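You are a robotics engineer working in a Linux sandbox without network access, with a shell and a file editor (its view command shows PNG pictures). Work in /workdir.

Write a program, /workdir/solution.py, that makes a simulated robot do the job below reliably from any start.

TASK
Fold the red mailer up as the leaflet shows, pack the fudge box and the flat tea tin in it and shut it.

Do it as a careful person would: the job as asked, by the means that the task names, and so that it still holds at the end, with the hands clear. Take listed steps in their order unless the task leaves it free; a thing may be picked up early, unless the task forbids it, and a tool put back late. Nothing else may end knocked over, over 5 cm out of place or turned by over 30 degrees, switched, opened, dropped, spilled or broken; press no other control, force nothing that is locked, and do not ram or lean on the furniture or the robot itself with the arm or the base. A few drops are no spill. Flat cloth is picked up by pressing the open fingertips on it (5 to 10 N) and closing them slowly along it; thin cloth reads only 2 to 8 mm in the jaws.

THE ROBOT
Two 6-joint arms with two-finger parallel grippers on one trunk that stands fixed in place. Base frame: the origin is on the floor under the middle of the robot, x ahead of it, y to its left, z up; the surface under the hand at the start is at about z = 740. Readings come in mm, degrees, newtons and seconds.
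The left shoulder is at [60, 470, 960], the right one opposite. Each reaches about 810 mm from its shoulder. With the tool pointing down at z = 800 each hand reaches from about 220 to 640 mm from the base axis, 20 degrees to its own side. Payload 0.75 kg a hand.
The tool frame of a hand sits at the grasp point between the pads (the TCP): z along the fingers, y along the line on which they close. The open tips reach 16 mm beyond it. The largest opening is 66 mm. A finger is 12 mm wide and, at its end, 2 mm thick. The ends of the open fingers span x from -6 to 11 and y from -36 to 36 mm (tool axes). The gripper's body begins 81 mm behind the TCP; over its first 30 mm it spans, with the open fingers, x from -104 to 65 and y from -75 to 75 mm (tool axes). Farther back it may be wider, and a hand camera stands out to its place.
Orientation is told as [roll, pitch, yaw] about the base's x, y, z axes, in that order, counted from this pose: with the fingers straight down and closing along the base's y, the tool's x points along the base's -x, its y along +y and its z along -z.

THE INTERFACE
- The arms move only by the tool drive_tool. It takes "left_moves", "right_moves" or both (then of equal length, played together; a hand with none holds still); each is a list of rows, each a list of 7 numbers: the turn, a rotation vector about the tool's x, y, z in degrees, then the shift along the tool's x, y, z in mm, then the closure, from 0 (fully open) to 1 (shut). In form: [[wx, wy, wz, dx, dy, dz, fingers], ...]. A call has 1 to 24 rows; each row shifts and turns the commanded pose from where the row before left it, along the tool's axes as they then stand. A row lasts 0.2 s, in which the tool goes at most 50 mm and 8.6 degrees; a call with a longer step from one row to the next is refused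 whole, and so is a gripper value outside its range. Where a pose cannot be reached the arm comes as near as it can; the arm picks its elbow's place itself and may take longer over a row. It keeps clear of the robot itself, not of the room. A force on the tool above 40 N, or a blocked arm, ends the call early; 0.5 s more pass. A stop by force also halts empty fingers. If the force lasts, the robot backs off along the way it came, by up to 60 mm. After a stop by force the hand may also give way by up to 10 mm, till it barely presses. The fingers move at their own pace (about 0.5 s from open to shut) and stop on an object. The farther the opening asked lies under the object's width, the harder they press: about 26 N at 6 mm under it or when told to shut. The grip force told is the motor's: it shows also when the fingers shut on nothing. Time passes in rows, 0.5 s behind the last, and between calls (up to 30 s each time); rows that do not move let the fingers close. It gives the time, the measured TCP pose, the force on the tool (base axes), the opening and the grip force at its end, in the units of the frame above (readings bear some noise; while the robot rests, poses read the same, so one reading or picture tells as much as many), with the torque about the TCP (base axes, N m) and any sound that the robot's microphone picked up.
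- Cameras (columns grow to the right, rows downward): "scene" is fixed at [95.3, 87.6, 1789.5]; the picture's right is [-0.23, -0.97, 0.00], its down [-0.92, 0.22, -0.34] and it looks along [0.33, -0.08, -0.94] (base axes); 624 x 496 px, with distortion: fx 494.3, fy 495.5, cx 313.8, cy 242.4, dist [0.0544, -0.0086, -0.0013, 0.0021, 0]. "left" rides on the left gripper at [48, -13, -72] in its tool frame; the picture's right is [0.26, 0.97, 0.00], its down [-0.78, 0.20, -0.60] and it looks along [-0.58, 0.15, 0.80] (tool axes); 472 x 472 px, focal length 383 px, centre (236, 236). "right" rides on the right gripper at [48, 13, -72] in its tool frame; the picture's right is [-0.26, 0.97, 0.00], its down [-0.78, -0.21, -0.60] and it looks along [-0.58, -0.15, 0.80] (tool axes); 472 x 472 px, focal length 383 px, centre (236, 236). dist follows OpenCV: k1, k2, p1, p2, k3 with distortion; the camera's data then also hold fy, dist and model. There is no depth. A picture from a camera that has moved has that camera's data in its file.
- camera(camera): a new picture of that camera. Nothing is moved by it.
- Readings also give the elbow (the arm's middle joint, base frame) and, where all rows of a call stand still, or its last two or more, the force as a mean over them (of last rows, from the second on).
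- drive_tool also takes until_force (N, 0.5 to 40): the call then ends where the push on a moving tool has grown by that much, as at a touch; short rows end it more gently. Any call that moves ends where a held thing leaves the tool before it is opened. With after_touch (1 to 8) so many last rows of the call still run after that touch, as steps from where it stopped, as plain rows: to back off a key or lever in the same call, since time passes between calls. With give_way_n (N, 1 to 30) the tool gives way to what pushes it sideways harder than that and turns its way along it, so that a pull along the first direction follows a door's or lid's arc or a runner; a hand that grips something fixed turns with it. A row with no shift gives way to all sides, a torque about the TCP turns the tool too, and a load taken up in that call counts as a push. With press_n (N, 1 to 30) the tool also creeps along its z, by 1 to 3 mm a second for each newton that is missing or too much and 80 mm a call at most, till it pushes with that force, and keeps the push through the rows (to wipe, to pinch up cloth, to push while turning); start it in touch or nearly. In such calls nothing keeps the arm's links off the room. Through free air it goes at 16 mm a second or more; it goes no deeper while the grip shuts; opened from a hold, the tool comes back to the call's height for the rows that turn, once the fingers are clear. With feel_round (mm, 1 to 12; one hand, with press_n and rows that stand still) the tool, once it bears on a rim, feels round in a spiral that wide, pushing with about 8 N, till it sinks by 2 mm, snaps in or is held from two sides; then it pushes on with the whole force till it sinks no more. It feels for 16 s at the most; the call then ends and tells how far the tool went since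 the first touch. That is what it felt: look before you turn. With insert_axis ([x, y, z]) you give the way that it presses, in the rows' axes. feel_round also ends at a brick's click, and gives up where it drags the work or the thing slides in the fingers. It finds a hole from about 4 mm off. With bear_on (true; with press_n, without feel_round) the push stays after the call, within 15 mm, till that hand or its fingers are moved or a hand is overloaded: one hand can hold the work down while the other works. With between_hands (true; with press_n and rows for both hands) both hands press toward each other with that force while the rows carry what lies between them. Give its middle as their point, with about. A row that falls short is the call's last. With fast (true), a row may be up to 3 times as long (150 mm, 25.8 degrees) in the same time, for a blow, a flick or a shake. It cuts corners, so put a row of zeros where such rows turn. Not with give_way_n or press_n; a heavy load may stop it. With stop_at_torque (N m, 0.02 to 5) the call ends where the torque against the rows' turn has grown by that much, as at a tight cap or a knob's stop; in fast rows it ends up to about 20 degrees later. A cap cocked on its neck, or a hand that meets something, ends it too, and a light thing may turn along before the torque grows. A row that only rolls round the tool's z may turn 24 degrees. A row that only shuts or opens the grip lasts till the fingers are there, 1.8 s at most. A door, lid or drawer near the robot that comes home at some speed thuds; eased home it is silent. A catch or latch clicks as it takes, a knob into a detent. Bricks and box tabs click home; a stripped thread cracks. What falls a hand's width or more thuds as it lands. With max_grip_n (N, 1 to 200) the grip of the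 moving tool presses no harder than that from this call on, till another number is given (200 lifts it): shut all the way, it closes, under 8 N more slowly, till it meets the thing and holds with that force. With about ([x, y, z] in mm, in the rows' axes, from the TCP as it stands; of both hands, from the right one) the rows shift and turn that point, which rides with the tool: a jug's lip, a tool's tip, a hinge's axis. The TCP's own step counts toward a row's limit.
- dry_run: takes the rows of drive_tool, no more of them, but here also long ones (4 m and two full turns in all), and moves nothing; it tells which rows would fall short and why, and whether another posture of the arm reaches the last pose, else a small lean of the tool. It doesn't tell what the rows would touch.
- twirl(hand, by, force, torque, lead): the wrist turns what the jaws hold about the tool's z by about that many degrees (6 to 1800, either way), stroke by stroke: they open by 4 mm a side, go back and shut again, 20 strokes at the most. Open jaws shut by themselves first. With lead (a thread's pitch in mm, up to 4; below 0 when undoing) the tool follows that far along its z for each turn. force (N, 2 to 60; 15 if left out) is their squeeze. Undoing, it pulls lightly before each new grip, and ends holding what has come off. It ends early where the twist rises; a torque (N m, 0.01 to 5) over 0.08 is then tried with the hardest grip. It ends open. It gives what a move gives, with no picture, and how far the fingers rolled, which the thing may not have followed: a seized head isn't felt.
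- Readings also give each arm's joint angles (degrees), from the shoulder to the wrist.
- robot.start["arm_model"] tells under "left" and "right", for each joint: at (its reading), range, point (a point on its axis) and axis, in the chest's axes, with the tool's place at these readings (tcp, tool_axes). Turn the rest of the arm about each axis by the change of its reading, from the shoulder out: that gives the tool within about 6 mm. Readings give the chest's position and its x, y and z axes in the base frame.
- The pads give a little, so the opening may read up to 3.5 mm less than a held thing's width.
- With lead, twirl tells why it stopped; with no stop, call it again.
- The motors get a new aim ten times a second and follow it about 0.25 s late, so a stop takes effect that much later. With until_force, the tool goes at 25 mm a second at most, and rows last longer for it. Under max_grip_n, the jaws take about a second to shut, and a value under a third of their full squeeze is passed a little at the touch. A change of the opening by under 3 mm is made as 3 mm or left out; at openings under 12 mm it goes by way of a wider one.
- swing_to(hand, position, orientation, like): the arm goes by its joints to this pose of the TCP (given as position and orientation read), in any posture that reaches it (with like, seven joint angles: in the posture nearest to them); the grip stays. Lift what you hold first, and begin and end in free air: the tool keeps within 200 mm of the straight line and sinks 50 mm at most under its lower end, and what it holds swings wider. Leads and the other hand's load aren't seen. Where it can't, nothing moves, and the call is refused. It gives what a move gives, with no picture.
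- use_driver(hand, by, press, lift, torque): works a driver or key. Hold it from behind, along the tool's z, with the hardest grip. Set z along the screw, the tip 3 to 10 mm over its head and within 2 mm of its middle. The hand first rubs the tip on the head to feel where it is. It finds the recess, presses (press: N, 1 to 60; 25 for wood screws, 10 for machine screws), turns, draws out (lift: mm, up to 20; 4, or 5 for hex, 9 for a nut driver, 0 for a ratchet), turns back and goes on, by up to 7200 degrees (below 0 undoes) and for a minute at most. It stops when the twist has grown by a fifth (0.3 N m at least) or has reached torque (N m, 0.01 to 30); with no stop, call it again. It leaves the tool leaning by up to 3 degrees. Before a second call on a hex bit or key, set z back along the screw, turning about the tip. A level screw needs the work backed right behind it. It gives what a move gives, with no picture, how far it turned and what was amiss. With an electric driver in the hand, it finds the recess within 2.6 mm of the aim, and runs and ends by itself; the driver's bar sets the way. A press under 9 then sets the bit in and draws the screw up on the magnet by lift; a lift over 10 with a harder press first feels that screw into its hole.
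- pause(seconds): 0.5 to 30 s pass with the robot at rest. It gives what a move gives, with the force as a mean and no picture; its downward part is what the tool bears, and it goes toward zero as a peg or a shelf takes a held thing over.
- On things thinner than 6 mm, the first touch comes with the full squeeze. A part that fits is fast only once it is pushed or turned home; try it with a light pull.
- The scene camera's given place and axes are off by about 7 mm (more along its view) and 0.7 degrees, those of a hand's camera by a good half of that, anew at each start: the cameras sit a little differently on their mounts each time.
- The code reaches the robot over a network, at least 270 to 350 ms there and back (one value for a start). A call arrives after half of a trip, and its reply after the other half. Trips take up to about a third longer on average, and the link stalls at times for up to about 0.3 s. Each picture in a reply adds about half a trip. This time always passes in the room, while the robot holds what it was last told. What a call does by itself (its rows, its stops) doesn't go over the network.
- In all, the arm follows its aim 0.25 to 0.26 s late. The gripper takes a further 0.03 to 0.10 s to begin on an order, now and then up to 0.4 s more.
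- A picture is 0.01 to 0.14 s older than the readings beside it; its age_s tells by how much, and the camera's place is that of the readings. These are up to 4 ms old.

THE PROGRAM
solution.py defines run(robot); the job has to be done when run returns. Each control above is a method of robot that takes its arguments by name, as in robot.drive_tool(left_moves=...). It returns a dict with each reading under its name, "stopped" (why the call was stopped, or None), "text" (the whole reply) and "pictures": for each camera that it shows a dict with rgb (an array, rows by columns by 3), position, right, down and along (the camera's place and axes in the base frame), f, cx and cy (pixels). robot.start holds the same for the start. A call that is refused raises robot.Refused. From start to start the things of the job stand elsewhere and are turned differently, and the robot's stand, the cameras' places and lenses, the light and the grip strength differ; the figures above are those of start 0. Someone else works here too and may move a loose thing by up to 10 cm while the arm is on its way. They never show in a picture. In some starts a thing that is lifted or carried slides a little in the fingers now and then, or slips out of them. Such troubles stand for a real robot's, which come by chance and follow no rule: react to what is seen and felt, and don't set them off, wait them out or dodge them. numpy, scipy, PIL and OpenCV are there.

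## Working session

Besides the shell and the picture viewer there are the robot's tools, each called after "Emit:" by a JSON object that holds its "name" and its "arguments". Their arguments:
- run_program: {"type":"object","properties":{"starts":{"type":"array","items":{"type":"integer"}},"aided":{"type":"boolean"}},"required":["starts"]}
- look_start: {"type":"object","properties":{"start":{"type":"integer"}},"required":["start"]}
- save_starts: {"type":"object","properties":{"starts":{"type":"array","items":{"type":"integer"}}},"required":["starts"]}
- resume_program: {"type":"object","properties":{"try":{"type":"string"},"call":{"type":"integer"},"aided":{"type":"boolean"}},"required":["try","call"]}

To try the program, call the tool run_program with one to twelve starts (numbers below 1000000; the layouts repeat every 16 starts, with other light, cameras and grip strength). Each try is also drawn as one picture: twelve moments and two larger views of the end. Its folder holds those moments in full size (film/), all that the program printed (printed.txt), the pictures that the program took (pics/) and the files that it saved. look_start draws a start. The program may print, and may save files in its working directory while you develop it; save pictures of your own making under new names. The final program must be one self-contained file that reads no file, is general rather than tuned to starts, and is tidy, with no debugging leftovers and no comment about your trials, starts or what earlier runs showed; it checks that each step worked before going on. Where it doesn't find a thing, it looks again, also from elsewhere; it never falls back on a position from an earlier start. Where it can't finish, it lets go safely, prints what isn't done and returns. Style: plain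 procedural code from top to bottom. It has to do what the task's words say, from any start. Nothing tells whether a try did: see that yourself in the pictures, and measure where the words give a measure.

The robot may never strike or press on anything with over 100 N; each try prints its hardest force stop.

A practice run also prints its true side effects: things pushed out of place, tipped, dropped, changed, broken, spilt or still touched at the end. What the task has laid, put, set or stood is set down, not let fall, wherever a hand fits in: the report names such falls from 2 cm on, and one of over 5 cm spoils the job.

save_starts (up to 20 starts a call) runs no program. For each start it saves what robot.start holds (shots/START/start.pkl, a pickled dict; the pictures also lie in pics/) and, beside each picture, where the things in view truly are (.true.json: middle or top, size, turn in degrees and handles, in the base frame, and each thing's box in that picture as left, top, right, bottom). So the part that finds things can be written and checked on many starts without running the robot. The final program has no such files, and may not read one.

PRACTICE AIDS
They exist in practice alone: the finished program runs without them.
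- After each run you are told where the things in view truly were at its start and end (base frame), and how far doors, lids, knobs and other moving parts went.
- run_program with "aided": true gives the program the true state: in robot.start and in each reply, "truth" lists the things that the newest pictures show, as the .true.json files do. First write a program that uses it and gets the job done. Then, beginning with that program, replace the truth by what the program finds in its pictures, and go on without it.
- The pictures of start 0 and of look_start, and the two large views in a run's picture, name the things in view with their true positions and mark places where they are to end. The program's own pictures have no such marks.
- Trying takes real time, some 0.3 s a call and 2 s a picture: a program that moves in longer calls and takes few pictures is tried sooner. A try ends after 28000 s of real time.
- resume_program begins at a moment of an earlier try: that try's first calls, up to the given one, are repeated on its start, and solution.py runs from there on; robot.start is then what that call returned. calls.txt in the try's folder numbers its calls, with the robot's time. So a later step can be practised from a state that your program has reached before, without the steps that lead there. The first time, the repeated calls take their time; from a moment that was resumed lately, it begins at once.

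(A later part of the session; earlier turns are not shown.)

View /tmp/a.png

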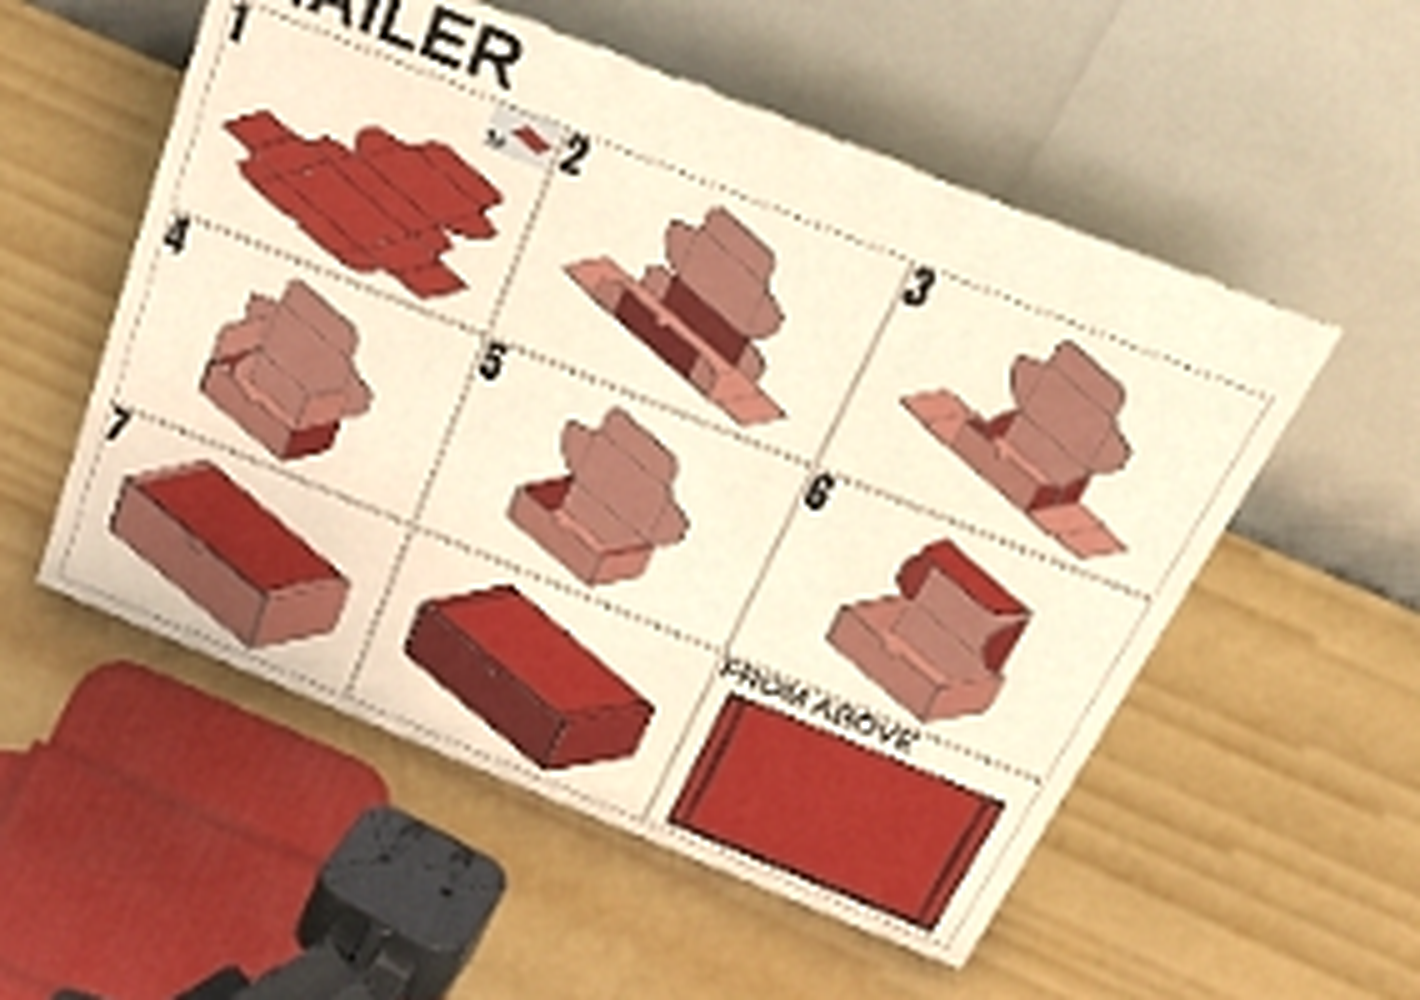

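```bash
cd /workdir; pip list 2>/dev/null | head -60; which gcc g++ cc; mkdir -p dev; cat > solution.py <<'E'
import numpy as np, time, os, json
from scipy.spatial.transform import Rotation as Rot
R0=np.diag([-1.,1,-1])
def rot(o): return Rot.from_euler('xyz',o,degrees=True).as_matrix()@R0
def show(r):
    print({k:v for k,v in r.items() if k not in('pictures','text','truth','arm_model','chest position','chest axes')}, list(r['pictures']) if 'pictures' in r else None)
def run(robot):
    print([a for a in dir(robot) if not a.startswith('_')])
    s=robot.start
    print(s.keys()); print(s.get('truth'))
    t=time.time()
    r=robot.drive_tool(left_moves=[[0,0,0,0,0,10,0]]*3); print(time.time()-t); print(r['text']); print(r.keys()); print(r.get('truth')); show(r)
    for k in range(3):
        t=time.time();r=robot.drive_tool(left_moves=[[0,0,0,0,0,0,0]]*2); show(r); print(time.time()-t)
    t=time.time();r=robot.drive_tool(left_moves=[[0,0,0,0,0,-10,0]]*3); show(r); print(time.time()-t)
    t=time.time();r=robot.drive_tool(left_moves=[[0,0,0,0,0,0,1]]*24); show(r); print(time.time()-t)
    t=time.time();r=robot.pause(seconds=1); show(r); print(time.time()-t)
    t=time.time();r=robot.camera(camera='scene'); show(r); print(r['text']); print(r.get('truth'));print(time.time()-t)
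    t=time.time();r=robot.camera(camera='left'); show(r); print(time.time()-t)
    t=time.time();r=robot.dry_run(left_moves=[[0,0,0,-500,0,0,0]]); print(r); print(time.time()-t)
    t=time.time();r=robot.swing_to(hand='left',position=[350,150,900],orientation=[0,0,0]); show(r); print(time.time()-t)
    r=robot.camera(camera='left')
E
```

```text
which: no gcc in (/usr/local/sbin:/usr/local/bin:/usr/sbin:/usr/bin:/sbin:/bin)
which: no g++ in (/usr/local/sbin:/usr/local/bin:/usr/sbin:/usr/bin:/sbin:/bin)
which: no cc in (/usr/local/sbin:/usr/local/bin:/usr/sbin:/usr/bin:/sbin:/bin)
```

Emit:
{"name": "run_program", "arguments": {"starts": [1], "aided": true}}

```text
start 1: the program ran to its end; ended at 18 s after 12 calls; force stops 0; side effects: none; picture: runs/002_start1/film.png
truly, at the start (base frame, mm): red mailer middle [337.0, 51.0, 741.0], turned -102.0 degrees; fudge box middle [276.0, 298.0, 748.0], turned -10.0 degrees; red mailer inside top [341.0, 51.0, 743.0], turned -102.0 degrees; flat tea tin middle [333.0, -232.0, 748.0], turned 34.0 degrees; red mailer right wall top middle [305.0, -95.0, 741.0], turned to -0.0 degrees (shut 90.0, open 0.0); red mailer right outer wall middle [312.0, -64.0, 741.0], turned to -0.0 degrees (shut 90.0, open 0.0); red mailer right inner wall middle [299.0, -126.0, 741.0], turned to -0.0 degrees (shut 90.0, open 0.0); red mailer right back ear middle [391.0, -70.0, 741.0], turned to 0.0 degrees (shut 90.0, open 0.0); red mailer left inner wall middle [375.0, 229.0, 741.0], turned to -0.0 degrees (shut 90.0, open 0.0); red mailer right front ear middle [237.0, -37.0, 741.0], turned to -0.0 degrees (shut 90.0, open 0.0); red mailer left wall top middle [368.0, 198.0, 741.0], turned to -0.0 degrees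 (shut 90.0, open 0.0); red mailer right lid wing middle [472.0, -78.0, 741.0], turned to 0.0 degrees (shut 90.0, open 0.0); red mailer left back ear middle [437.0, 140.0, 741.0], turned to 0.0 degrees (shut 90.0, open 0.0); red mailer back wall middle [416.0, 34.0, 741.0], turned to -0.0 degrees (shut 90.0, open 0.0); red mailer left outer wall middle [361.0, 166.0, 741.0], turned to -0.0 degrees (shut 90.0, open 0.0); red mailer left lid wing middle [513.0, 114.0, 741.0], turned to 0.0 degrees (shut 90.0, open 0.0)
truly, at the end (base frame, mm): red mailer middle [337.0, 51.0, 741.0], turned -102.0 degrees; fudge box middle [276.0, 298.0, 748.0], turned -10.0 degrees; red mailer inside top [341.0, 51.0, 743.0], turned -102.0 degrees; flat tea tin middle [333.0, -232.0, 748.0], turned 34.0 degrees; red mailer left outer wall middle [361.0, 166.0, 741.0], turned to -0.0 degrees (shut 90.0, open 0.0); red mailer left wall top middle [368.0, 198.0, 741.0], turned to -0.0 degrees (shut 90.0, open 0.0); red mailer left front ear middle [282.0, 173.0, 741.0], turned to -0.0 degrees (shut 90.0, open 0.0); red mailer left inner wall middle [375.0, 229.0, 741.0], turned to -0.0 degrees (shut 90.0, open 0.0); red mailer left back ear middle [437.0, 140.0, 741.0], turned to 0.0 degrees (shut 90.0, open 0.0); red mailer front wall middle [258.0, 68.0, 741.0], turned to 0.0 degrees (shut 90.0, open 0.0); red mailer back wall middle [416.0, 34.0, 741.0], turned to -0.0 degrees (shut 90.0, open 0.0); red mailer left lid wing middle [513.0, 114.0, 741.0], turned to 0.0 degrees (shut 90.0, open 0.0); red mailer right wall top middle [305.0, -95.0, 741.0], turned to -0.0 degrees (shut 90.0, open 0.0); red mailer right outer wall middle [312.0, -64.0, 741.0], turned to -0.0 degrees (shut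 90.0, open 0.0); red mailer lid middle [493.0, 18.0, 741.0], turned to -0.0 degrees (shut 90.0, open 0.0); red mailer right inner wall middle [299.0, -126.0, 741.0], turned to -0.0 degrees (shut 90.0, open 0.0)
truly, parts that move: red mailer right wall top turns from 90 (shut) to 0 (open) degrees: -0 at the start, -0 to -0 on the way, -0 at the end; red mailer right outer wall turns from 90 (shut) to 0 (open) degrees: -0 at the start, -0 to -0 on the way, -0 at the end; red mailer right inner wall turns from 90 (shut) to 0 (open) degrees: -0 at the start, -0 to -0 on the way, -0 at the end; red mailer right back ear turns from 90 (shut) to 0 (open) degrees: 0 at the start, 0 to 0 on the way, 0 at the end; red mailer left inner wall turns from 90 (shut) to 0 (open) degrees: -0 at the start, -0 to -0 on the way, -0 at the end; red mailer right front ear turns from 90 (shut) to 0 (open) degrees: -0 at the start, -0 to -0 on the way, -0 at the end; red mailer left wall top turns from 90 (shut) to 0 (open) degrees: -0 at the start, -0 to -0 on the way, -0 at the end; red mailer right lid wing turns from 90 (shut) to 0 (open) degrees: 0 at the start, 0 to 0 on the way, 0 at the end
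s', 'axis': [-0.98, 0.21, 0.0], 'pivot': [398.0, -49.0, 741.0], 'now': 0.0, 'shut_open': [90.0, 0.0]}, {'name': 'red mailer left inner wall', 'centre': [375.0, 229.0, 741.0], 'handles': [[379.0, 249.0, 741.0]], 'moves': 'turns', 'axis': [0.98, -0.21, 0.0], 'pivot': [369.0, 201.0, 741.0], 'now': -0.0, 'shut_open': [90.0, 0.0]}, {'name': 'red mailer right front ear', 'centre': [237.0, -37.0, 741.0], 'handles': [[237.0, -55.0, 741.0]], 'moves': 'turns', 'axis': [-0.98, 0.21, 0.0], 'pivot': [239.0, -15.0, 741.0], 'now': -0.0, 'shut_open': [90.0, 0.0]}, {'name': 'red mailer left wall top', 'centre': [368.0, 198.0, 741.0], 'moves': 'turns', 'axis': [0.98, -0.21, 0.0], 'pivot': [367.0, 194.0, 741.0], 'now': -0.0, 'shut_open': [90.0, 0.0]}, {'name': 'red mailer left back ear', 'centre': [437.0, 140.0, 741.0], 'handles': [[436.0, 157.0, 741.0]], 'moves': 'turns', 'axis': [0.98, -0.21, 0.0], 'pivot': [434.0, 117.0, 741.0], 'now': 0.0, 'shut_open': [90.0, 0.0]}, {'name': 'red mailer right lid wing', 'centre': [472.0, -78.0, 741.0], 'handles': [[478.0, -100.0, 741.0]], 'moves': 'turns', 'axis': [-0.98, 0.21, 0.0], 'pivot': [475.0, -57.0, 741.0], 'now': 0.0, 'shut_open': [90.0, 0.0]}, {'name': 'red mailer left outer wall', 'centre': [361.0, 166.0, 741.0], 'moves': 'turns', 'axis': [0.98, -0.21, 0.0], 'pivot': [355.0, 138.0, 741.0], 'now': -0.0, 'shut_open': [90.0, 0.0]}, {'name': 'red mailer back wall', 'centre': [416.0, 34.0, 741.0], 'moves': 'turns', 'axis': [-0.21, -0.98, 0.0], 'pivot': [387.0, 41.0, 741.0], 'now': -0.0, 'shut_open': [90.0, 0.0]}, {'name': 'red mailer left lid wing', 'centre': [513.0, 114.0, 741.0], 'handles': [[528.0, 131.0, 741.0]], 'moves': 'turns', 'axis': [0.98, -0.21, 0.0], 'pivot': [507.0, 94.0, 741.0], 'now': 0.0, 'shut_open': [90.0, 0.0]}], 'pictures': {}}
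0.33298611640930176
{'stopped': None, 'clock': 17.0, 'left_position': [350.9, 151.0, 899.5], 'left_orientation': [0.1, 0.4, -0.1], 'left_wrist_force': [1.2, -1.1, 0.5], 'left_ft_torque': [0.07, 0.04, -0.06], 'left_grip_width': 0.0, 'left_grasp_force': 23.9, 'left_joint angles': [47.5, 20.1, 0.0, 93.9, 0.3, 66.3, 47.2], 'left_elbow': [167.2, 353.0, 1221.0], 'right_position': [339.6, -98.1, 989.3], 'right_orientation': [-0.4, 0.6, 0.0], 'right_wrist_force': [1.2, 0.3, -0.3], 'right_ft_torque': [-0.09, 0.01, -0.04], 'right_grip_width': 66.0, 'right_grasp_force': 0.1, 'right_joint angles': [53.0, 22.3, 0.0, 72.7, 0.2, 85.8, 52.9], 'right_elbow': [162.1, -335.1, 1215.0]} []
0.9155216217041016
```

```bash
cd /workdir; ls -R runs | head -60; cut -c1-700 runs/002_start1/printed.txt; cat runs/002_start1/calls.txt | cut -c1-200
```

```text
runs:
002_start1

runs/002_start1:
calls.txt
film
film.png
pics
printed.txt
solution.py

runs/002_start1/film:
00_0s.png
01_0s.png
02_7s.png
03_7s.png
04_7s.png
05_13s.png
06_13s.png
07_15s.png
08_15s.png
09_15s.png
10_18s.png
11_18s.png

runs/002_start1/pics:
000_left.json
000_left.png
000_right.json
000_right.png
000_scene.json
000_scene.png
010_scene.json
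010_scene.png
011_left.json
011_left.png
014_left.json
014_left.png
['Refused', 'start']
dict_keys(['stopped', 'text', 'clock', 'left_position', 'left_orientation', 'left_wrist_force', 'left_ft_torque', 'left_grip_width', 'left_grasp_force', 'left_joint angles', 'left_elbow', 'right_position', 'right_orientation', 'right_wrist_force', 'right_ft_torque', 'right_grip_width', 'right_grasp_force', 'right_joint angles', 'right_elbow', 'chest position', 'chest axes', 'truth', 'pictures', 'arm_model'])
[{'name': 'red mailer', 'centre': [337.0, 51.0, 741.0], 'size': [176.0, 103.0, 3.0], 'yaw': -102.0, 'tilt': 0, 'foot_top_z': [740.0, 743.0]}, {'name': 'fudge box', 'centre': [276.0, 298.0, 748.0], 'size': [100.0, 52.0, 17.0], 'yaw': -10.0, 'tilt': 0, 'foot_top_z': [740.0, 757.0]}, {'name': 'red mailer inside', 'top': [341.0, 51.0, 743.0], 'size': [132.0, 76.0], 'yaw': -102.0}, {'name': 'flat tea tin', 'centre': [333.0, -232.0, 748.0], 'size': [90.0, 54.0, 17.0], 'yaw': 34.0, 'tilt': 0, 'foot_top_z': [740.0, 757.0]}, {'name': 'red mailer right wall top', 'centre': [305.0, -95.0, 741.0], 'moves': 'turns', 'axis': [-0.98, 0.21, 0.0], 'pivot': [306.0, -92.0, 741.0], 'now': -0.0, 'shut_open': [90
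0.7755742073059082
clock: 1.3
left_position: [470.8, 294.9, 957.5]
left_orientation: [-0.1, -0.2, 0.0]
left_wrist_force: [1.0, -0.8, 1.7]
left_ft_torque: [0.03, 0.08, 0.0]
left_grip_width: 66.0
left_grasp_force: 0.0
left_joint angles: [23.0, 18.9, 0.0, 84.0, 0.1, 76.9, 23.0]
left_elbow: [200.9, 409.9, 1223.9]
right_position: [339.5, -98.0, 989.5]
right_orientation: [-0.5, 0.6, 0.1]
right_wrist_force: [1.2, 1.2, 0.7]
right_ft_torque: [-0.09, 0.0, 0.05]
right_grip_width: 66.0
right_grasp_force: 0.0
right_joint angles: [53.0, 22.3, 0.0, 72.6, 0.2, 85.9, 52.9]
right_elbow: [162.1, -335.1, 1215.0]
left joints allow a turn about the tool's z of: [190.0, -150.0]
chest position: [0.1, 0.0, 959.9]
chest axes: [[1.0, 0.0, 0.0], [0.0, 1.0, 0.0], [0.0, 0.0, 1.0]]
dict_keys(['stopped', 'text', 'clock', 'left_position', 'left_orientation', 'left_wrist_force', 'left_ft_torque', 'left_grip_width', 'left_grasp_force', 'left_joint angles', 'left_elbow', 'right_position', 'right_orientation', 'right_wrist_force', 'right_ft_torque', 'right_grip_width', 'right_grasp_force', 'right_joint angles', 'right_elbow', "left joints allow a turn about the tool's z of", 'chest position', 'chest axes', 'truth', 'pictures'])
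[{'name': 'red mailer', 'centre': [337.0, 51.0, 741.0], 'size': [176.0, 103.0, 3.0], 'yaw': -102.0, 'tilt': 0, 'foot_top_z': [740.0, 743.0]}, {'name': 'fudge box', 'centre': [276.0, 298.0, 748.0], 'size': [100.0, 52.0, 17.0], 'yaw': -10.0, 'tilt': 0, 'foot_top_z': [740.0, 757.0]}, {'name': 'red mailer inside', 'top': [341.0, 51.0, 743.0], 'size': [132.0, 76.0], 'yaw': -102.0}, {'name': 'flat tea tin', 'centre': [333.0, -232.0, 748.0], 'size': [90.0, 54.0, 17.0], 'yaw': 34.0, 'tilt': 0, 'foot_top_z': [740.0, 757.0]}, {'name': 'red mailer left inner wall', 'centre': [375.0, 229.0, 741.0], 'handles': [[379.0, 249.0, 741.0]], 'moves': 'turns', 'axis': [0.98, -0.21, 0.0], 'pivot': [369.0, 201.0, 
{'stopped': None, 'clock': 1.3, 'left_position': [470.8, 294.9, 957.5], 'left_orientation': [-0.1, -0.2, 0.0], 'left_wrist_force': [1.0, -0.8, 1.7], 'left_ft_torque': [0.03, 0.08, 0.0], 'left_grip_width': 66.0, 'left_grasp_force': 0.0, 'left_joint angles': [23.0, 18.9, 0.0, 84.0, 0.1, 76.9, 23.0], 'left_elbow': [200.9, 409.9, 1223.9], 'right_position': [339.5, -98.0, 989.5], 'right_orientation': [-0.5, 0.6, 0.1], 'right_wrist_force': [1.2, 1.2, 0.7], 'right_ft_torque': [-0.09, 0.0, 0.05], 'right_grip_width': 66.0, 'right_grasp_force': 0.0, 'right_joint angles': [53.0, 22.3, 0.0, 72.6, 0.2, 85.9, 52.9], 'right_elbow': [162.1, -335.1, 1215.0], "left joints allow a turn about the tool's z of": 
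{'stopped': None, 'clock': 2.5, 'left_position': [470.7, 295.2, 955.9], 'left_orientation': [-0.1, -0.1, 0.0], 'left_wrist_force': [1.1, -0.2, 1.2], 'left_mean force': [0.84, -0.22, 1.44], 'left_ft_torque': [-0.01, 0.04, 0.02], 'left_grip_width': 66.0, 'left_grasp_force': 0.1, 'left_joint angles': [23.0, 19.0, 0.0, 84.2, 0.1, 76.7, 23.0], 'left_elbow': [202.2, 410.0, 1224.0], 'right_position': [339.5, -98.0, 989.5], 'right_orientation': [-0.5, 0.6, 0.0], 'right_wrist_force': [0.1, -0.4, -0.2], 'right_mean force': [0.48, 0.38, 0.52], 'right_ft_torque': [-0.01, 0.01, 0.04], 'right_grip_width': 66.0, 'right_grasp_force': 0.0, 'right_joint angles': [53.0, 22.3, 0.0, 72.6, 0.2, 85.8, 52.9], 'righ
0.6502537727355957
{'stopped': None, 'clock': 3.7, 'left_position': [470.5, 295.2, 955.5], 'left_orientation': [-0.1, 0.0, 0.0], 'left_wrist_force': [0.0, 0.4, 2.1], 'left_mean force': [0.95, -0.33, 1.16], 'left_ft_torque': [0.03, 0.06, 0.01], 'left_grip_width': 66.0, 'left_grasp_force': 0.2, 'left_joint angles': [23.0, 19.0, 0.0, 84.3, 0.1, 76.7, 23.0], 'left_elbow': [202.2, 410.0, 1224.0], 'right_position': [339.5, -98.0, 989.4], 'right_orientation': [-0.5, 0.6, 0.0], 'right_wrist_force': [-0.2, 0.7, 0.1], 'right_mean force': [0.45, 0.75, 0.33], 'right_ft_torque': [-0.03, 0.0, 0.03], 'right_grip_width': 66.0, 'right_grasp_force': 0.2, 'right_joint angles': [53.0, 22.3, 0.0, 72.6, 0.2, 85.8, 52.9], 'right_elb
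0.6326372623443604
{'stopped': None, 'clock': 4.9, 'left_position': [470.2, 295.1, 955.2], 'left_orientation': [-0.1, 0.0, 0.0], 'left_wrist_force': [-0.1, -0.1, 1.9], 'left_mean force': [0.95, -0.31, 1.32], 'left_ft_torque': [0.04, 0.08, -0.02], 'left_grip_width': 66.0, 'left_grasp_force': 0.1, 'left_joint angles': [23.0, 19.0, 0.0, 84.3, 0.1, 76.7, 23.0], 'left_elbow': [202.2, 410.0, 1224.0], 'right_position': [339.5, -98.0, 989.4], 'right_orientation': [-0.5, 0.6, 0.0], 'right_wrist_force': [-0.6, 0.2, 0.6], 'right_mean force': [0.2, 0.38, 0.14], 'right_ft_torque': [-0.03, -0.01, 0.01], 'right_grip_width': 66.0, 'right_grasp_force': 0.0, 'right_joint angles': [53.0, 22.3, 0.0, 72.6, 0.2, 85.8, 52.9], 'right
0.6578435897827148
{'stopped': None, 'clock': 6.5, 'left_position': [468.1, 295.9, 971.6], 'left_orientation': [0.6, 1.5, 0.0], 'left_wrist_force': [-2.0, 0.8, -1.8], 'left_ft_torque': [-0.01, -0.06, -0.01], 'left_grip_width': 66.0, 'left_grasp_force': 0.0, 'left_joint angles': [23.0, 19.0, 0.0, 81.1, 0.1, 81.5, 23.0], 'left_elbow': [202.2, 410.0, 1224.0], 'right_position': [339.5, -98.0, 989.4], 'right_orientation': [-0.5, 0.6, 0.0], 'right_wrist_force': [0.9, 1.2, 0.6], 'right_ft_torque': [-0.04, 0.01, 0.01], 'right_grip_width': 66.0, 'right_grasp_force': 0.0, 'right_joint angles': [53.0, 22.3, 0.0, 72.6, 0.2, 85.8, 52.9], 'right_elbow': [162.1, -335.1, 1215.0], "left joints allow a turn about the tool's z o
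0.8665540218353271
{'stopped': None, 'clock': 12.6, 'left_position': [469.2, 295.4, 974.5], 'left_orientation': [0.4, 1.3, 0.0], 'left_wrist_force': [-0.9, 1.0, -0.9], 'left_mean force': [-1.66, 0.63, -1.28], 'left_ft_torque': [0.03, -0.08, -0.02], 'left_grip_width': 0.0, 'left_grasp_force': 23.5, 'left_joint angles': [23.0, 19.0, 0.0, 80.7, 0.1, 81.8, 23.0], 'left_elbow': [202.2, 410.0, 1224.0], 'right_position': [339.6, -98.1, 989.3], 'right_orientation': [-0.5, 0.6, 0.0], 'right_wrist_force': [-0.7, 0.7, 1.0], 'right_mean force': [0.14, 0.29, 0.2], 'right_ft_torque': [-0.04, 0.02, 0.0], 'right_grip_width': 66.0, 'right_grasp_force': 0.0, 'right_joint angles': [53.0, 22.3, 0.0, 72.6, 0.2, 85.8, 52.9], 'right
3.5977602005004883
{'stopped': None, 'clock': 14.4, 'left_position': [469.4, 295.3, 974.9], 'left_orientation': [0.4, 1.2, 0.0], 'left_wrist_force': [-0.6, 0.1, -1.2], 'left_mean force': [-0.8, 0.42, -0.94], 'left_ft_torque': [-0.05, -0.03, 0.0], 'left_grip_width': 0.0, 'left_grasp_force': 24.2, 'left_joint angles': [23.0, 18.9, 0.0, 80.6, 0.2, 81.8, 23.0], 'left_elbow': [200.9, 410.0, 1224.1], 'right_position': [339.6, -98.1, 989.3], 'right_orientation': [-0.5, 0.6, 0.0], 'right_wrist_force': [-0.3, 0.5, -0.3], 'right_mean force': [0.17, 0.19, 0.37], 'right_ft_torque': [-0.02, 0.0, -0.02], 'right_grip_width': 66.0, 'right_grasp_force': 0.1, 'right_joint angles': [53.0, 22.3, 0.0, 72.6, 0.2, 85.8, 52.9], 'righ
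1.2230818271636963
{'stopped': None, 'taken': ''} ['scene']
taken
[{'name': 'red mailer', 'centre': [337.0, 51.0, 741.0], 'size': [176.0, 103.0, 3.0], 'yaw': -102.0, 'tilt': 0, 'foot_top_z': [740.0, 743.0]}, {'name': 'fudge box', 'centre': [276.0, 298.0, 748.0], 'size': [100.0, 52.0, 17.0], 'yaw': -10.0, 'tilt': 0, 'foot_top_z': [740.0, 757.0]}, {'name': 'red mailer inside', 'top': [341.0, 51.0, 743.0], 'size': [132.0, 76.0], 'yaw': -102.0}, {'name': 'flat tea tin', 'centre': [333.0, -232.0, 748.0], 'size': [90.0, 54.0, 17.0], 'yaw': 34.0, 'tilt': 0, 'foot_top_z': [740.0, 757.0]}, {'name': 'red mailer right wall top', 'centre': [305.0, -95.0, 741.0], 'moves': 'turns', 'axis': [-0.98, 0.21, 0.0], 'pivot': [306.0, -92.0, 741.0], 'now': -0.0, 'shut_open': [90
0.8185610771179199
{'stopped': None, 'taken': ''} ['left']
0.6278347969055176
{'stopped': None, 'text': 'left hand would fall short: row 1 (row 1: the arm is stretched; short by 375.0 mm and 0.0 degrees; no clear posture reaches the last pose from here)', 'left hand would fall short': 'row 1 (row 1: the arm is stretched; short by 375.0 mm and 0.0 degrees; no clear posture reaches the last pose from here)', 'truth': [{'name': 'red mailer', 'centre': [337.0, 51.0, 741.0], 'size': [176.0, 103.0, 3.0], 'yaw': -102.0, 'tilt': 0, 'foot_top_z': [740.0, 743.0]}, {'name': 'fudge box', 'centre': [276.0, 298.0, 748.0], 'size': [100.0, 52.0, 17.0], 'yaw': -10.0, 'tilt': 0, 'foot_top_z': [740.0, 757.0]}, {'name': 'red mailer inside', 'top': [341.0, 51.0, 743.0], 'size': [132.0, 76
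0.33298611640930176
{'stopped': None, 'clock': 17.0, 'left_position': [350.9, 151.0, 899.5], 'left_orientation': [0.1, 0.4, -0.1], 'left_wrist_force': [1.2, -1.1, 0.5], 'left_ft_torque': [0.07, 0.04, -0.06], 'left_grip_width': 0.0, 'left_grasp_force': 23.9, 'left_joint angles': [47.5, 20.1, 0.0, 93.9, 0.3, 66.3, 47.2], 'left_elbow': [167.2, 353.0, 1221.0], 'right_position': [339.6, -98.1, 989.3], 'right_orientation': [-0.4, 0.6, 0.0], 'right_wrist_force': [1.2, 0.3, -0.3], 'right_ft_torque': [-0.09, 0.01, -0.04], 'right_grip_width': 66.0, 'right_grasp_force': 0.1, 'right_joint angles': [53.0, 22.3, 0.0, 72.7, 0.2, 85.8, 52.9], 'right_elbow': [162.1, -335.1, 1215.0]} []
0.9155216217041016
1 1.3 s drive_tool
2 2.5 s drive_tool
3 3.7 s drive_tool
4 4.9 s drive_tool
5 6.5 s drive_tool
6 12.6 s drive_tool
7 14.4 s pause
8 14.7 s camera
9 15.1 s camera
10 15.6 s dry_run
11 17.0 s swing_to
12 17.3 s camera
```

View /workdir/runs/002_start1/film.png

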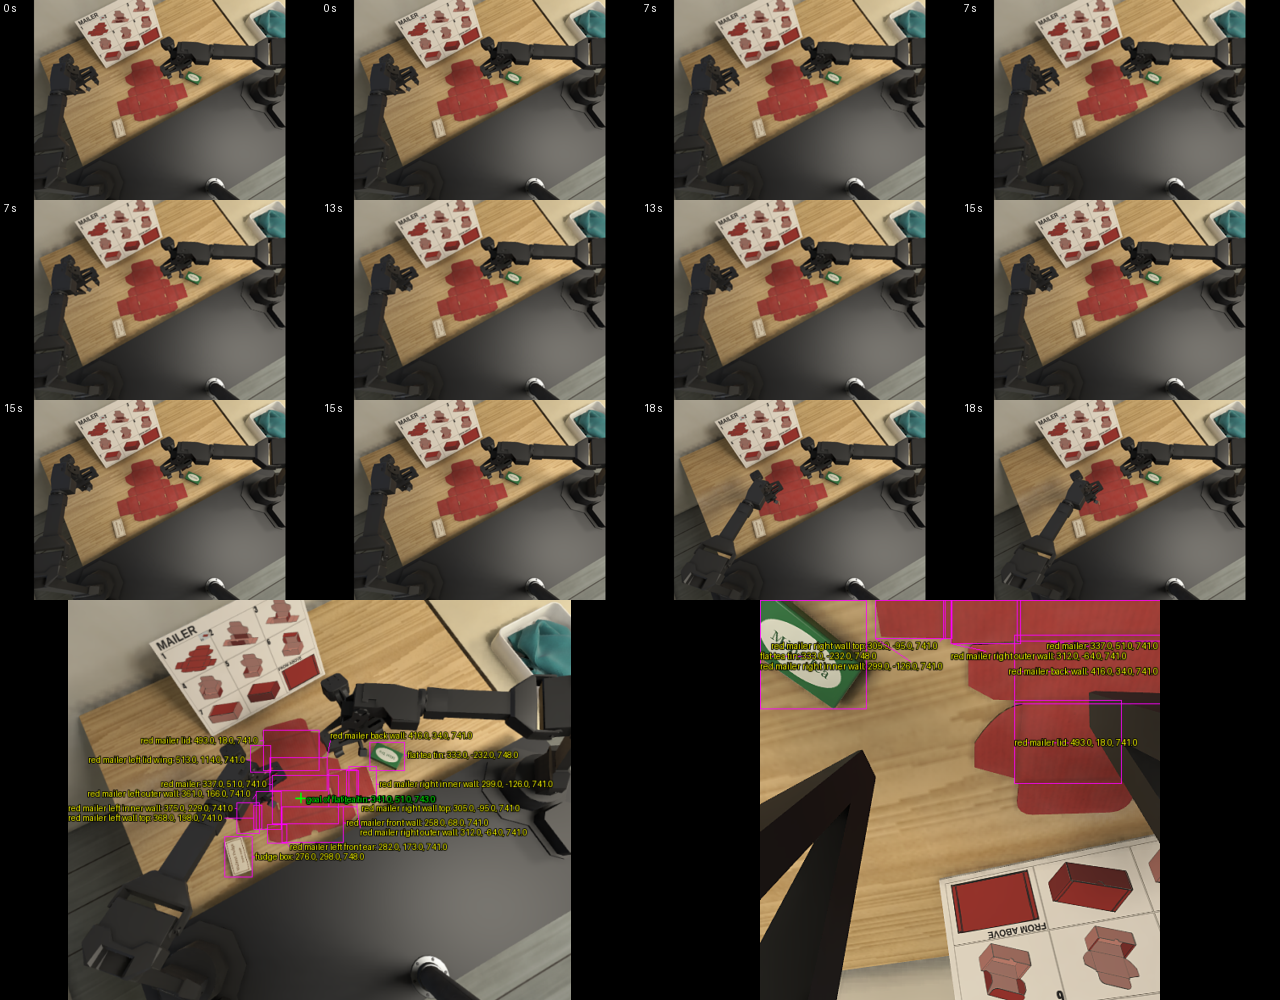

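View /workdir/runs/002_start1/pics/014_left.png

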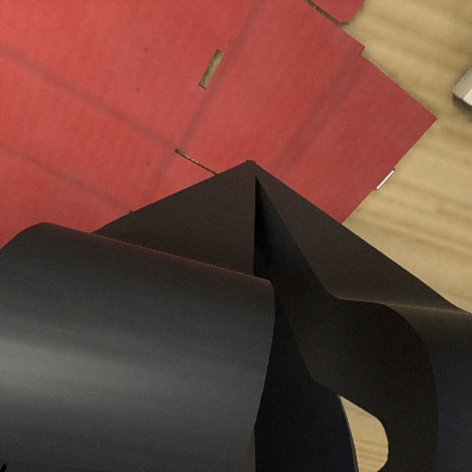

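```bash
cd /workdir; cat > dev/lib0.py <<'E'
import numpy as np, time, os, json, pickle, cv2
from scipy.spatial.transform import Rotation as Rot
R0=np.diag([-1.,1,-1])
def rot(o): return Rot.from_euler('xyz',o,degrees=True).as_matrix()@R0
def rpy(R): return Rot.from_matrix(R@R0).as_euler('xyz',degrees=True)
def rv(v): return Rot.from_rotvec(v,degrees=True).as_matrix()
def logr(R): return Rot.from_matrix(R).as_rotvec(degrees=True)
def unit(v): v=np.array(v,float); return v/np.linalg.norm(v)
def frame(z,x):
    z=unit(z); x=np.array(x,float); x=unit(x-z*(x@z)); return np.column_stack([x,np.cross(z,x),z])
S={'cmd':{},'grip':{'left':0,'right':0},'log':[]}
def note(r,**k):
    S['r']=r if 'left_position' in r else S.get('r')
    d={a:b for a,b in r.items() if a not in('pictures','text','arm_model')}
    d.update(k); d['cmd']={h:(S['cmd'][h][0].copy(),S['cmd'][h][1].copy()) for h in S['cmd']}
    S['log'].append(d)
def meas(h): return np.array(S['r'][h+'_position']),rot(S['r'][h+'_orientation'])
def init(robot):
    S['robot']=robot; S['r']=robot.start
    for h in('left','right'): S['cmd'][h]=meas(h)
def swing(h,p,R,**k):
    r=S['robot'].swing_to(hand=h,position=[float(a) for a in p],orientation=[float(a) for a in rpy(R)],**k)
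    S['cmd'][h]=(np.array(p,float),R); note(r,kind='swing',hand=h); return r
def rows(h,poses,grips):
    p,R=S['cmd'][h]; out=[]
    for (p2,R2),g in zip(poses,grips):
        out.append([*map(float,logr(R.T@R2)),*map(float,R.T@(p2-p)),float(g)]); p,R=p2,R2
    return out
def line(h,p,R,n):
    p0,Ra=S['cmd'][h]; w=logr(Ra.T@R)
    return [(p0+(np.array(p)-p0)*(i+1)/n,Ra@rv(w*(i+1)/n)) for i in range(n)]
def play(paths,grips=None,**k):
    n=len(next(iter(paths.values())))
    for h in paths:
        if grips and h in grips: S['grip'][h]=grips[h]
    for a in range(0,n,24):
        kw={h+'_moves':rows(h,paths[h][a:a+24],[S['grip'][h]]*24) for h in paths}
        r=S['robot'].drive_tool(**kw,**k)
        for h in paths: S['cmd'][h]=paths[h][a:a+24][-1]
        note(r,kind='drive',hands=list(paths))
        if r['stopped']:
            print('STOPPED',r['stopped'])
            for h in paths: S['cmd'][h]=meas(h)
            break
    return r
def move(h,p=None,R=None,g=None,step=25,hold=0,**k):
    p0,Ra=S['cmd'][h]
    p=p0 if p is None else np.array(p,float); R=Ra if R is None else R
    n=int(max(1,np.ceil(np.linalg.norm(p-p0)/step),np.ceil(np.linalg.norm(logr(Ra.T@R))/8)))
    return play({h:line(h,p,R,n)+[(p,R)]*hold},None if g is None else {h:g},**k)
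def cam(c,name=None):
    r=S['robot'].camera(camera=c); p=r['pictures'][c]
    S['log'].append({'kind':'pic','cam':c,'pic':p,'truth':r.get('truth'),'name':name,'r':{a:b for a,b in S['r'].items() if a not in('pictures','text','arm_model','truth')}})
    if name: cv2.imwrite(name+'.png',p['rgb'][...,::-1])
    return p
def dump():
    pickle.dump(S['log'],open('log.pkl','wb'))
def st(h,tag=''):
    p,R=meas(h); c=S['cmd'][h]
    print(tag,h,'t',S['r']['clock'],'p',p,'err',np.round(p-c[0],1),np.round(logr(R@c[1].T),1),'F',S['r'][h+'_wrist_force'],'w',S['r'][h+'_grip_width'],'q',S['r'][h+'_joint angles'])
E
cat > dev/e1.py <<'E'
def run(robot):
    init(robot); print(os.getcwd(), os.listdir('.'), os.path.exists('/workdir/dev'))
    # right camera looks level towards +y at the left gripper
    Rr=frame([0,0.8,-0.6],[0,-0.6,-0.8])
    swing('right',[350,-110,930],Rr); st('right')
    for g in (0,1):
      for yaw in (0,45,90,135,180)[::1 if g==0 else -1]:
        swing('left',[350,80,900],rot([0,0,-yaw])); move('left',g=g,hold=3); st('left')
        cam('right',f'g{g}_{yaw}')
    dump()
E
cat > dev/b.sh <<'E'
#!/bin/bash
cd /workdir; cat "$@" > solution.py; python3 -m py_compile solution.py && echo built
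E
chmod +x dev/b.sh; dev/b.sh dev/lib0.py dev/e1.py
```

```text
built
```

Emit:
{"name": "run_program", "arguments": {"starts": [1], "aided": true}}

```text
start 1: the program ran to its end; ended at 40 s after 31 calls; force stops 0; side effects: none; picture: runs/003_start1/film.png
truly, at the start (base frame, mm): red mailer middle [337.0, 51.0, 741.0], turned -102.0 degrees; fudge box middle [276.0, 298.0, 748.0], turned -10.0 degrees; red mailer inside top [341.0, 51.0, 743.0], turned -102.0 degrees; flat tea tin middle [333.0, -232.0, 748.0], turned 34.0 degrees; red mailer right wall top middle [305.0, -95.0, 741.0], turned to -0.0 degrees (shut 90.0, open 0.0); red mailer right outer wall middle [312.0, -64.0, 741.0], turned to -0.0 degrees (shut 90.0, open 0.0); red mailer right inner wall middle [299.0, -126.0, 741.0], turned to -0.0 degrees (shut 90.0, open 0.0); red mailer right back ear middle [391.0, -70.0, 741.0], turned to 0.0 degrees (shut 90.0, open 0.0); red mailer left inner wall middle [375.0, 229.0, 741.0], turned to -0.0 degrees (shut 90.0, open 0.0); red mailer right front ear middle [237.0, -37.0, 741.0], turned to -0.0 degrees (shut 90.0, open 0.0); red mailer left wall top middle [368.0, 198.0, 741.0], turned to -0.0 degrees (shut 90.0, open 0.0); red mailer right lid wing middle [472.0, -78.0, 741.0], turned to 0.0 degrees (shut 90.0, open 0.0); red mailer left back ear middle [437.0, 140.0, 741.0], turned to 0.0 degrees (shut 90.0, open 0.0); red mailer back wall middle [416.0, 34.0, 741.0], turned to -0.0 degrees (shut 90.0, open 0.0); red mailer left outer wall middle [361.0, 166.0, 741.0], turned to -0.0 degrees (shut 90.0, open 0.0); red mailer left lid wing middle [513.0, 114.0, 741.0], turned to 0.0 degrees (shut 90.0, open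 0.0)
truly, at the end (base frame, mm): red mailer middle [337.0, 51.0, 741.0], turned -102.0 degrees; fudge box middle [276.0, 298.0, 748.0], turned -10.0 degrees; red mailer inside top [341.0, 51.0, 743.0], turned -102.0 degrees; flat tea tin middle [333.0, -232.0, 748.0], turned 34.0 degrees; red mailer back wall middle [416.0, 34.0, 741.0], turned to -0.0 degrees (shut 90.0, open 0.0); red mailer left outer wall middle [361.0, 166.0, 741.0], turned to -0.0 degrees (shut 90.0, open 0.0); red mailer front wall middle [258.0, 68.0, 741.0], turned to 0.0 degrees (shut 90.0, open 0.0); red mailer right wall top middle [305.0, -95.0, 741.0], turned to -0.0 degrees (shut 90.0, open 0.0); red mailer right inner wall middle [299.0, -126.0, 741.0], turned to -0.0 degrees (shut 90.0, open 0.0); red mailer right outer wall middle [312.0, -64.0, 741.0], turned to -0.0 degrees (shut 90.0, open 0.0); red mailer right back ear middle [391.0, -70.0, 741.0], turned to 0.0 degrees (shut 90.0, open 0.0); red mailer left back ear middle [437.0, 140.0, 741.0], turned to 0.0 degrees (shut 90.0, open 0.0); red mailer left front ear middle [282.0, 173.0, 741.0], turned to -0.0 degrees (shut 90.0, open 0.0); red mailer left wall top middle [368.0, 198.0, 741.0], turned to -0.0 degrees (shut 90.0, open 0.0); red mailer left inner wall middle [375.0, 229.0, 741.0], turned to -0.0 degrees (shut 90.0, open 0.0); red mailer right front ear middle [237.0, -37.0, 741.0], turned to -0.0 degrees (shut 90.0, open 0.0)
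truly, parts that move: red mailer right wall top turns from 90 (shut) to 0 (open) degrees: -0 at the start, -0 to -0 on the way, -0 at the end; red mailer right outer wall turns from 90 (shut) to 0 (open) degrees: -0 at the start, -0 to -0 on the way, -0 at the end; red mailer right inner wall turns from 90 (shut) to 0 (open) degrees: -0 at the start, -0 to -0 on the way, -0 at the end; red mailer right back ear turns from 90 (shut) to 0 (open) degrees: 0 at the start, 0 to 0 on the way, 0 at the end; red mailer left inner wall turns from 90 (shut) to 0 (open) degrees: -0 at the start, -0 to -0 on the way, -0 at the end; red mailer right front ear turns from 90 (shut) to 0 (open) degrees: -0 at the start, -0 to -0 on the way, -0 at the end; red mailer left wall top turns from 90 (shut) to 0 (open) degrees: -0 at the start, -0 to -0 on the way, -0 at the end; red mailer right lid wing turns from 90 (shut) to 0 (open) degrees: 0 at the start, 0 to 0 on the way, 0 at the end
/workdir/runs/003_start1 ['.link', 'solution.py', 'printed.txt', 'pics'] True
 right t 3.0 p [ 346.7 -109.9  913.2] err [ -3.3   0.1 -16.8] [-1.5  1.8  0.3] F [2.2, 1.4, -1.7] w 66.0 q [34.9, 14.1, 0.0, 117.5, 74.7, 42.8, -110.8]
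 left t 6.2 p [348.   83.5 893.3] err [-2.   3.5 -6.7] [0.9 0.6 0.1] F [-2.0, 3.7, -1.0] w 66.0 q [53.3, 30.1, 0.0, 78.8, 0.0, 72.3, 53.4]
 left t 9.9 p [348.3  83.  893.5] err [-1.7  3.  -6.5] [0.8 0.6 0.1] F [-0.5, 1.6, 0.2] w 66.0 q [53.3, 30.1, 0.0, 78.7, 0.0, 72.3, 8.4]
 left t 13.5 p [348.3  82.6 893.4] err [-1.7  2.6 -6.6] [0.8 0.5 0.1] F [-1.3, 1.4, 0.0] w 66.0 q [53.4, 30.2, 0.0, 78.6, -0.1, 72.2, -36.5]
 left t 17.1 p [348.1  82.7 893.7] err [-1.9  2.7 -6.3] [1.  0.6 0.4] F [-1.9, 3.0, -0.9] w 66.0 q [53.4, 30.2, 0.0, 78.4, -0.2, 72.5, -81.2]
 left t 20.7 p [348.9  81.5 893.5] err [-1.1  1.5 -6.5] [0.7 0.4 0.2] F [-1.0, 1.7, 0.8] w 66.0 q [53.4, 30.3, 0.0, 78.4, -0.1, 72.2, -126.5]
 left t 24.2 p [348.7  81.7 893.2] err [-1.3  1.7 -6.8] [0.8 0.6 0.2] F [1.2, -1.6, 0.5] w 0.0 q [53.4, 30.3, 0.0, 78.4, 0.0, 72.2, -126.5]
 left t 27.9 p [348.6  81.7 893. ] err [-1.4  1.7 -7. ] [ 0.8  0.6 -0.4] F [-0.9, 2.5, -0.9] w 0.0 q [53.4, 30.3, 0.0, 78.3, 0.0, 72.4, -82.0]
 left t 31.6 p [349.1  82.  892.8] err [-0.9  2.  -7.2] [ 0.8  0.5 -0.5] F [-0.1, -0.4, 1.6] w 0.0 q [53.4, 30.4, 0.0, 78.4, -0.1, 72.2, -37.1]
 left t 35.3 p [348.8  82.2 891.9] err [-1.2  2.2 -8.1] [ 0.9  0.6 -0.4] F [0.2, -0.3, -0.2] w 0.0 q [53.4, 30.4, 0.0, 78.4, -0.1, 72.2, 7.9]
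 left t 39.0 p [348.6  82.2 891.7] err [-1.4  2.2 -8.3] [ 0.8  0.6 -0.3] F [-0.8, 0.0, 0.5] w 0.0 q [53.4, 30.4, 0.0, 78.5, 0.0, 72.2, 53.0]
```

```bash
cd /workdir; cat > dev/mont.py <<'E'
import sys,cv2,numpy as np,os
def mont(files,out='/tmp/a.png',cols=3,size=None,label=True):
    ims=[]
    for f in files:
        im=cv2.imread(f) if isinstance(f,str) else f.copy()
        if size: im=cv2.resize(im,(size,int(size*im.shape[0]/im.shape[1])),interpolation=cv2.INTER_AREA)
        if label and isinstance(f,str): cv2.putText(im,os.path.basename(f)[:-4],(3,14),0,0.5,(0,255,255),1)
        ims.append(im)
    h=max(i.shape[0] for i in ims); w=max(i.shape[1] for i in ims); rows=-(-len(ims)//cols)
    W=np.zeros((rows*h,cols*w,3),np.uint8)
    for k,i in enumerate(ims): W[k//cols*h:k//cols*h+i.shape[0],k%cols*w:k%cols*w+i.shape[1]]=i
    cv2.imwrite(out,W)
if __name__=='__main__':
    mont(sys.argv[3:],cols=int(sys.argv[1]),size=int(sys.argv[2]) or None)
E
cd runs/003_start1; python3 -c "
import sys; sys.path.insert(0,'/workdir/dev')
from mont import *
fs=['g0_0','g0_45','g0_90','g1_0','g1_45','g1_90']
mont([(255*(cv2.imread(f+'.png')/255.)**0.55).astype(np.uint8) for f in fs])"
```

```text
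(no output)
```

View /tmp/a.png

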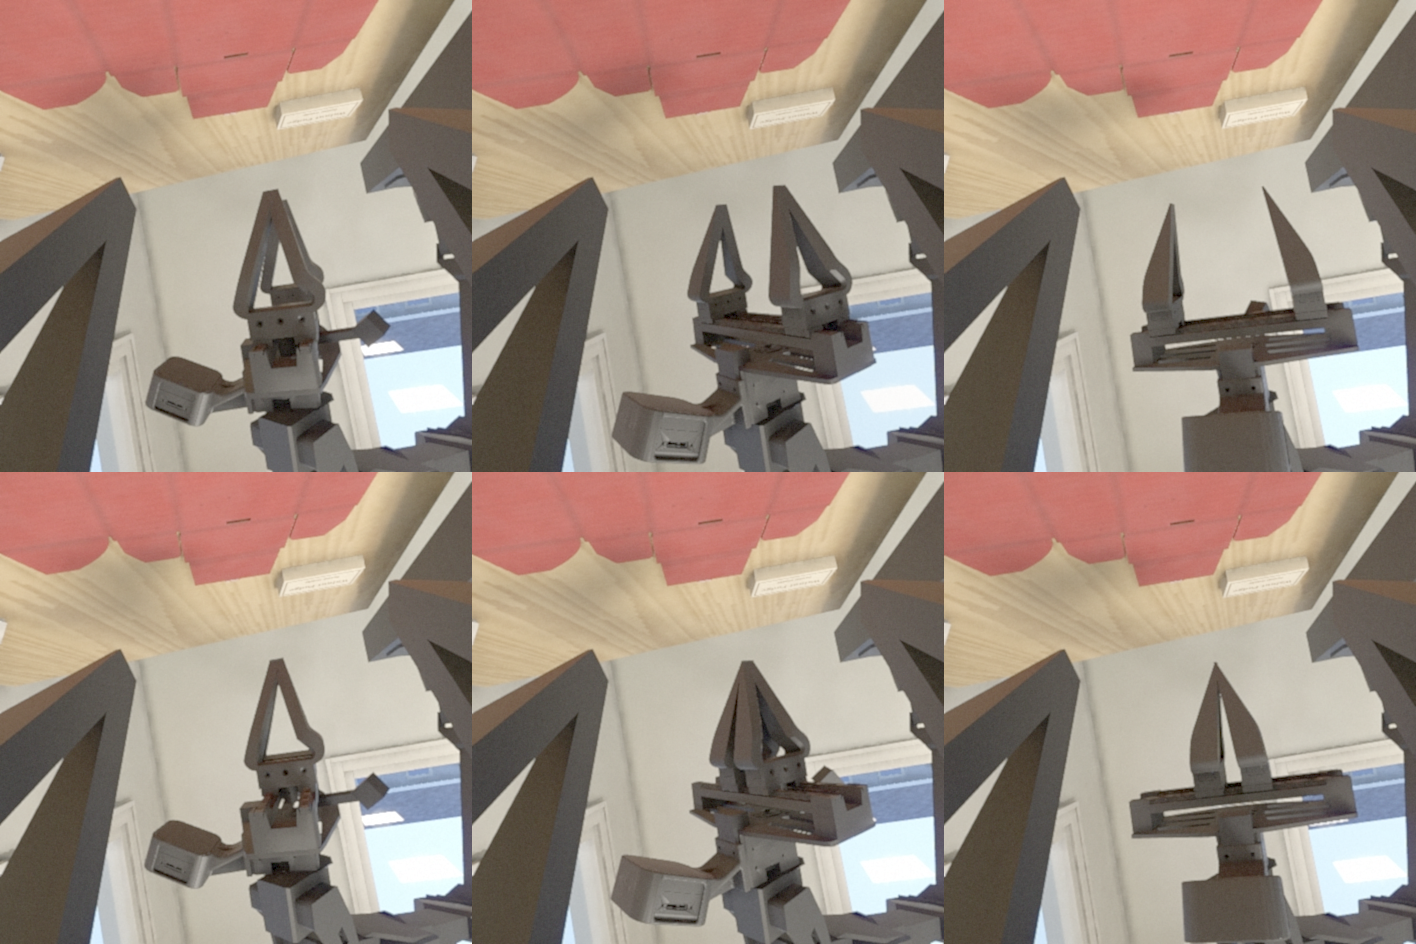

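```bash
cd /workdir; cat > /tmp/t.py <<'E'
import sys; sys.path.insert(0,'/workdir/dev')
from lib0 import *
from mont import mont
L=pickle.load(open('runs/003_start1/log.pkl','rb'))
P={l['name']:l for l in L if l['kind']=='pic'}
def proj(c,X):
    d=X-c['position']; z=d@c['along']; return np.stack([c['cx']+c['f']*(d@c['right'])/z,c['cy']+c['f']*(d@c['down'])/z],-1)
outs=[]
for n,ax in(('g1_0',0),('g1_90',1),('g0_90',1)):
    l=P[n]; p=np.array(l['r']['left_position']);R=rot(l['r']['left_orientation'])
    s=2.2
    u,v=np.meshgrid(np.arange(-115,95,1/s),np.arange(-170,40,1/s))
    X=p+u[...,None]*R[:,ax]+v[...,None]*R[:,2]
    m=proj(l['pic'],X).astype(np.float32)
    im=cv2.remap((255*(l['pic']['rgb'][...,::-1]/255.)**.55).astype(np.uint8),m[...,0],m[...,1],cv2.INTER_CUBIC)
    for a in range(-100,95,20):
        x=int((a+115)*s); cv2.line(im,(x,0),(x,999),(0,200,0) if a else (0,0,255),1); cv2.putText(im,str(a),(x,12),0,.35,(0,0,0))
    for a in range(-160,40,20):
        x=int((a+170)*s); cv2.line(im,(0,x),(999,x),(0,200,0) if a else (0,0,255),1); cv2.putText(im,str(a),(0,x),0,.35,(0,0,0))
    outs.append(im)
mont(outs)
E
python3 /tmp/t.py
```

```text
(no output)
```

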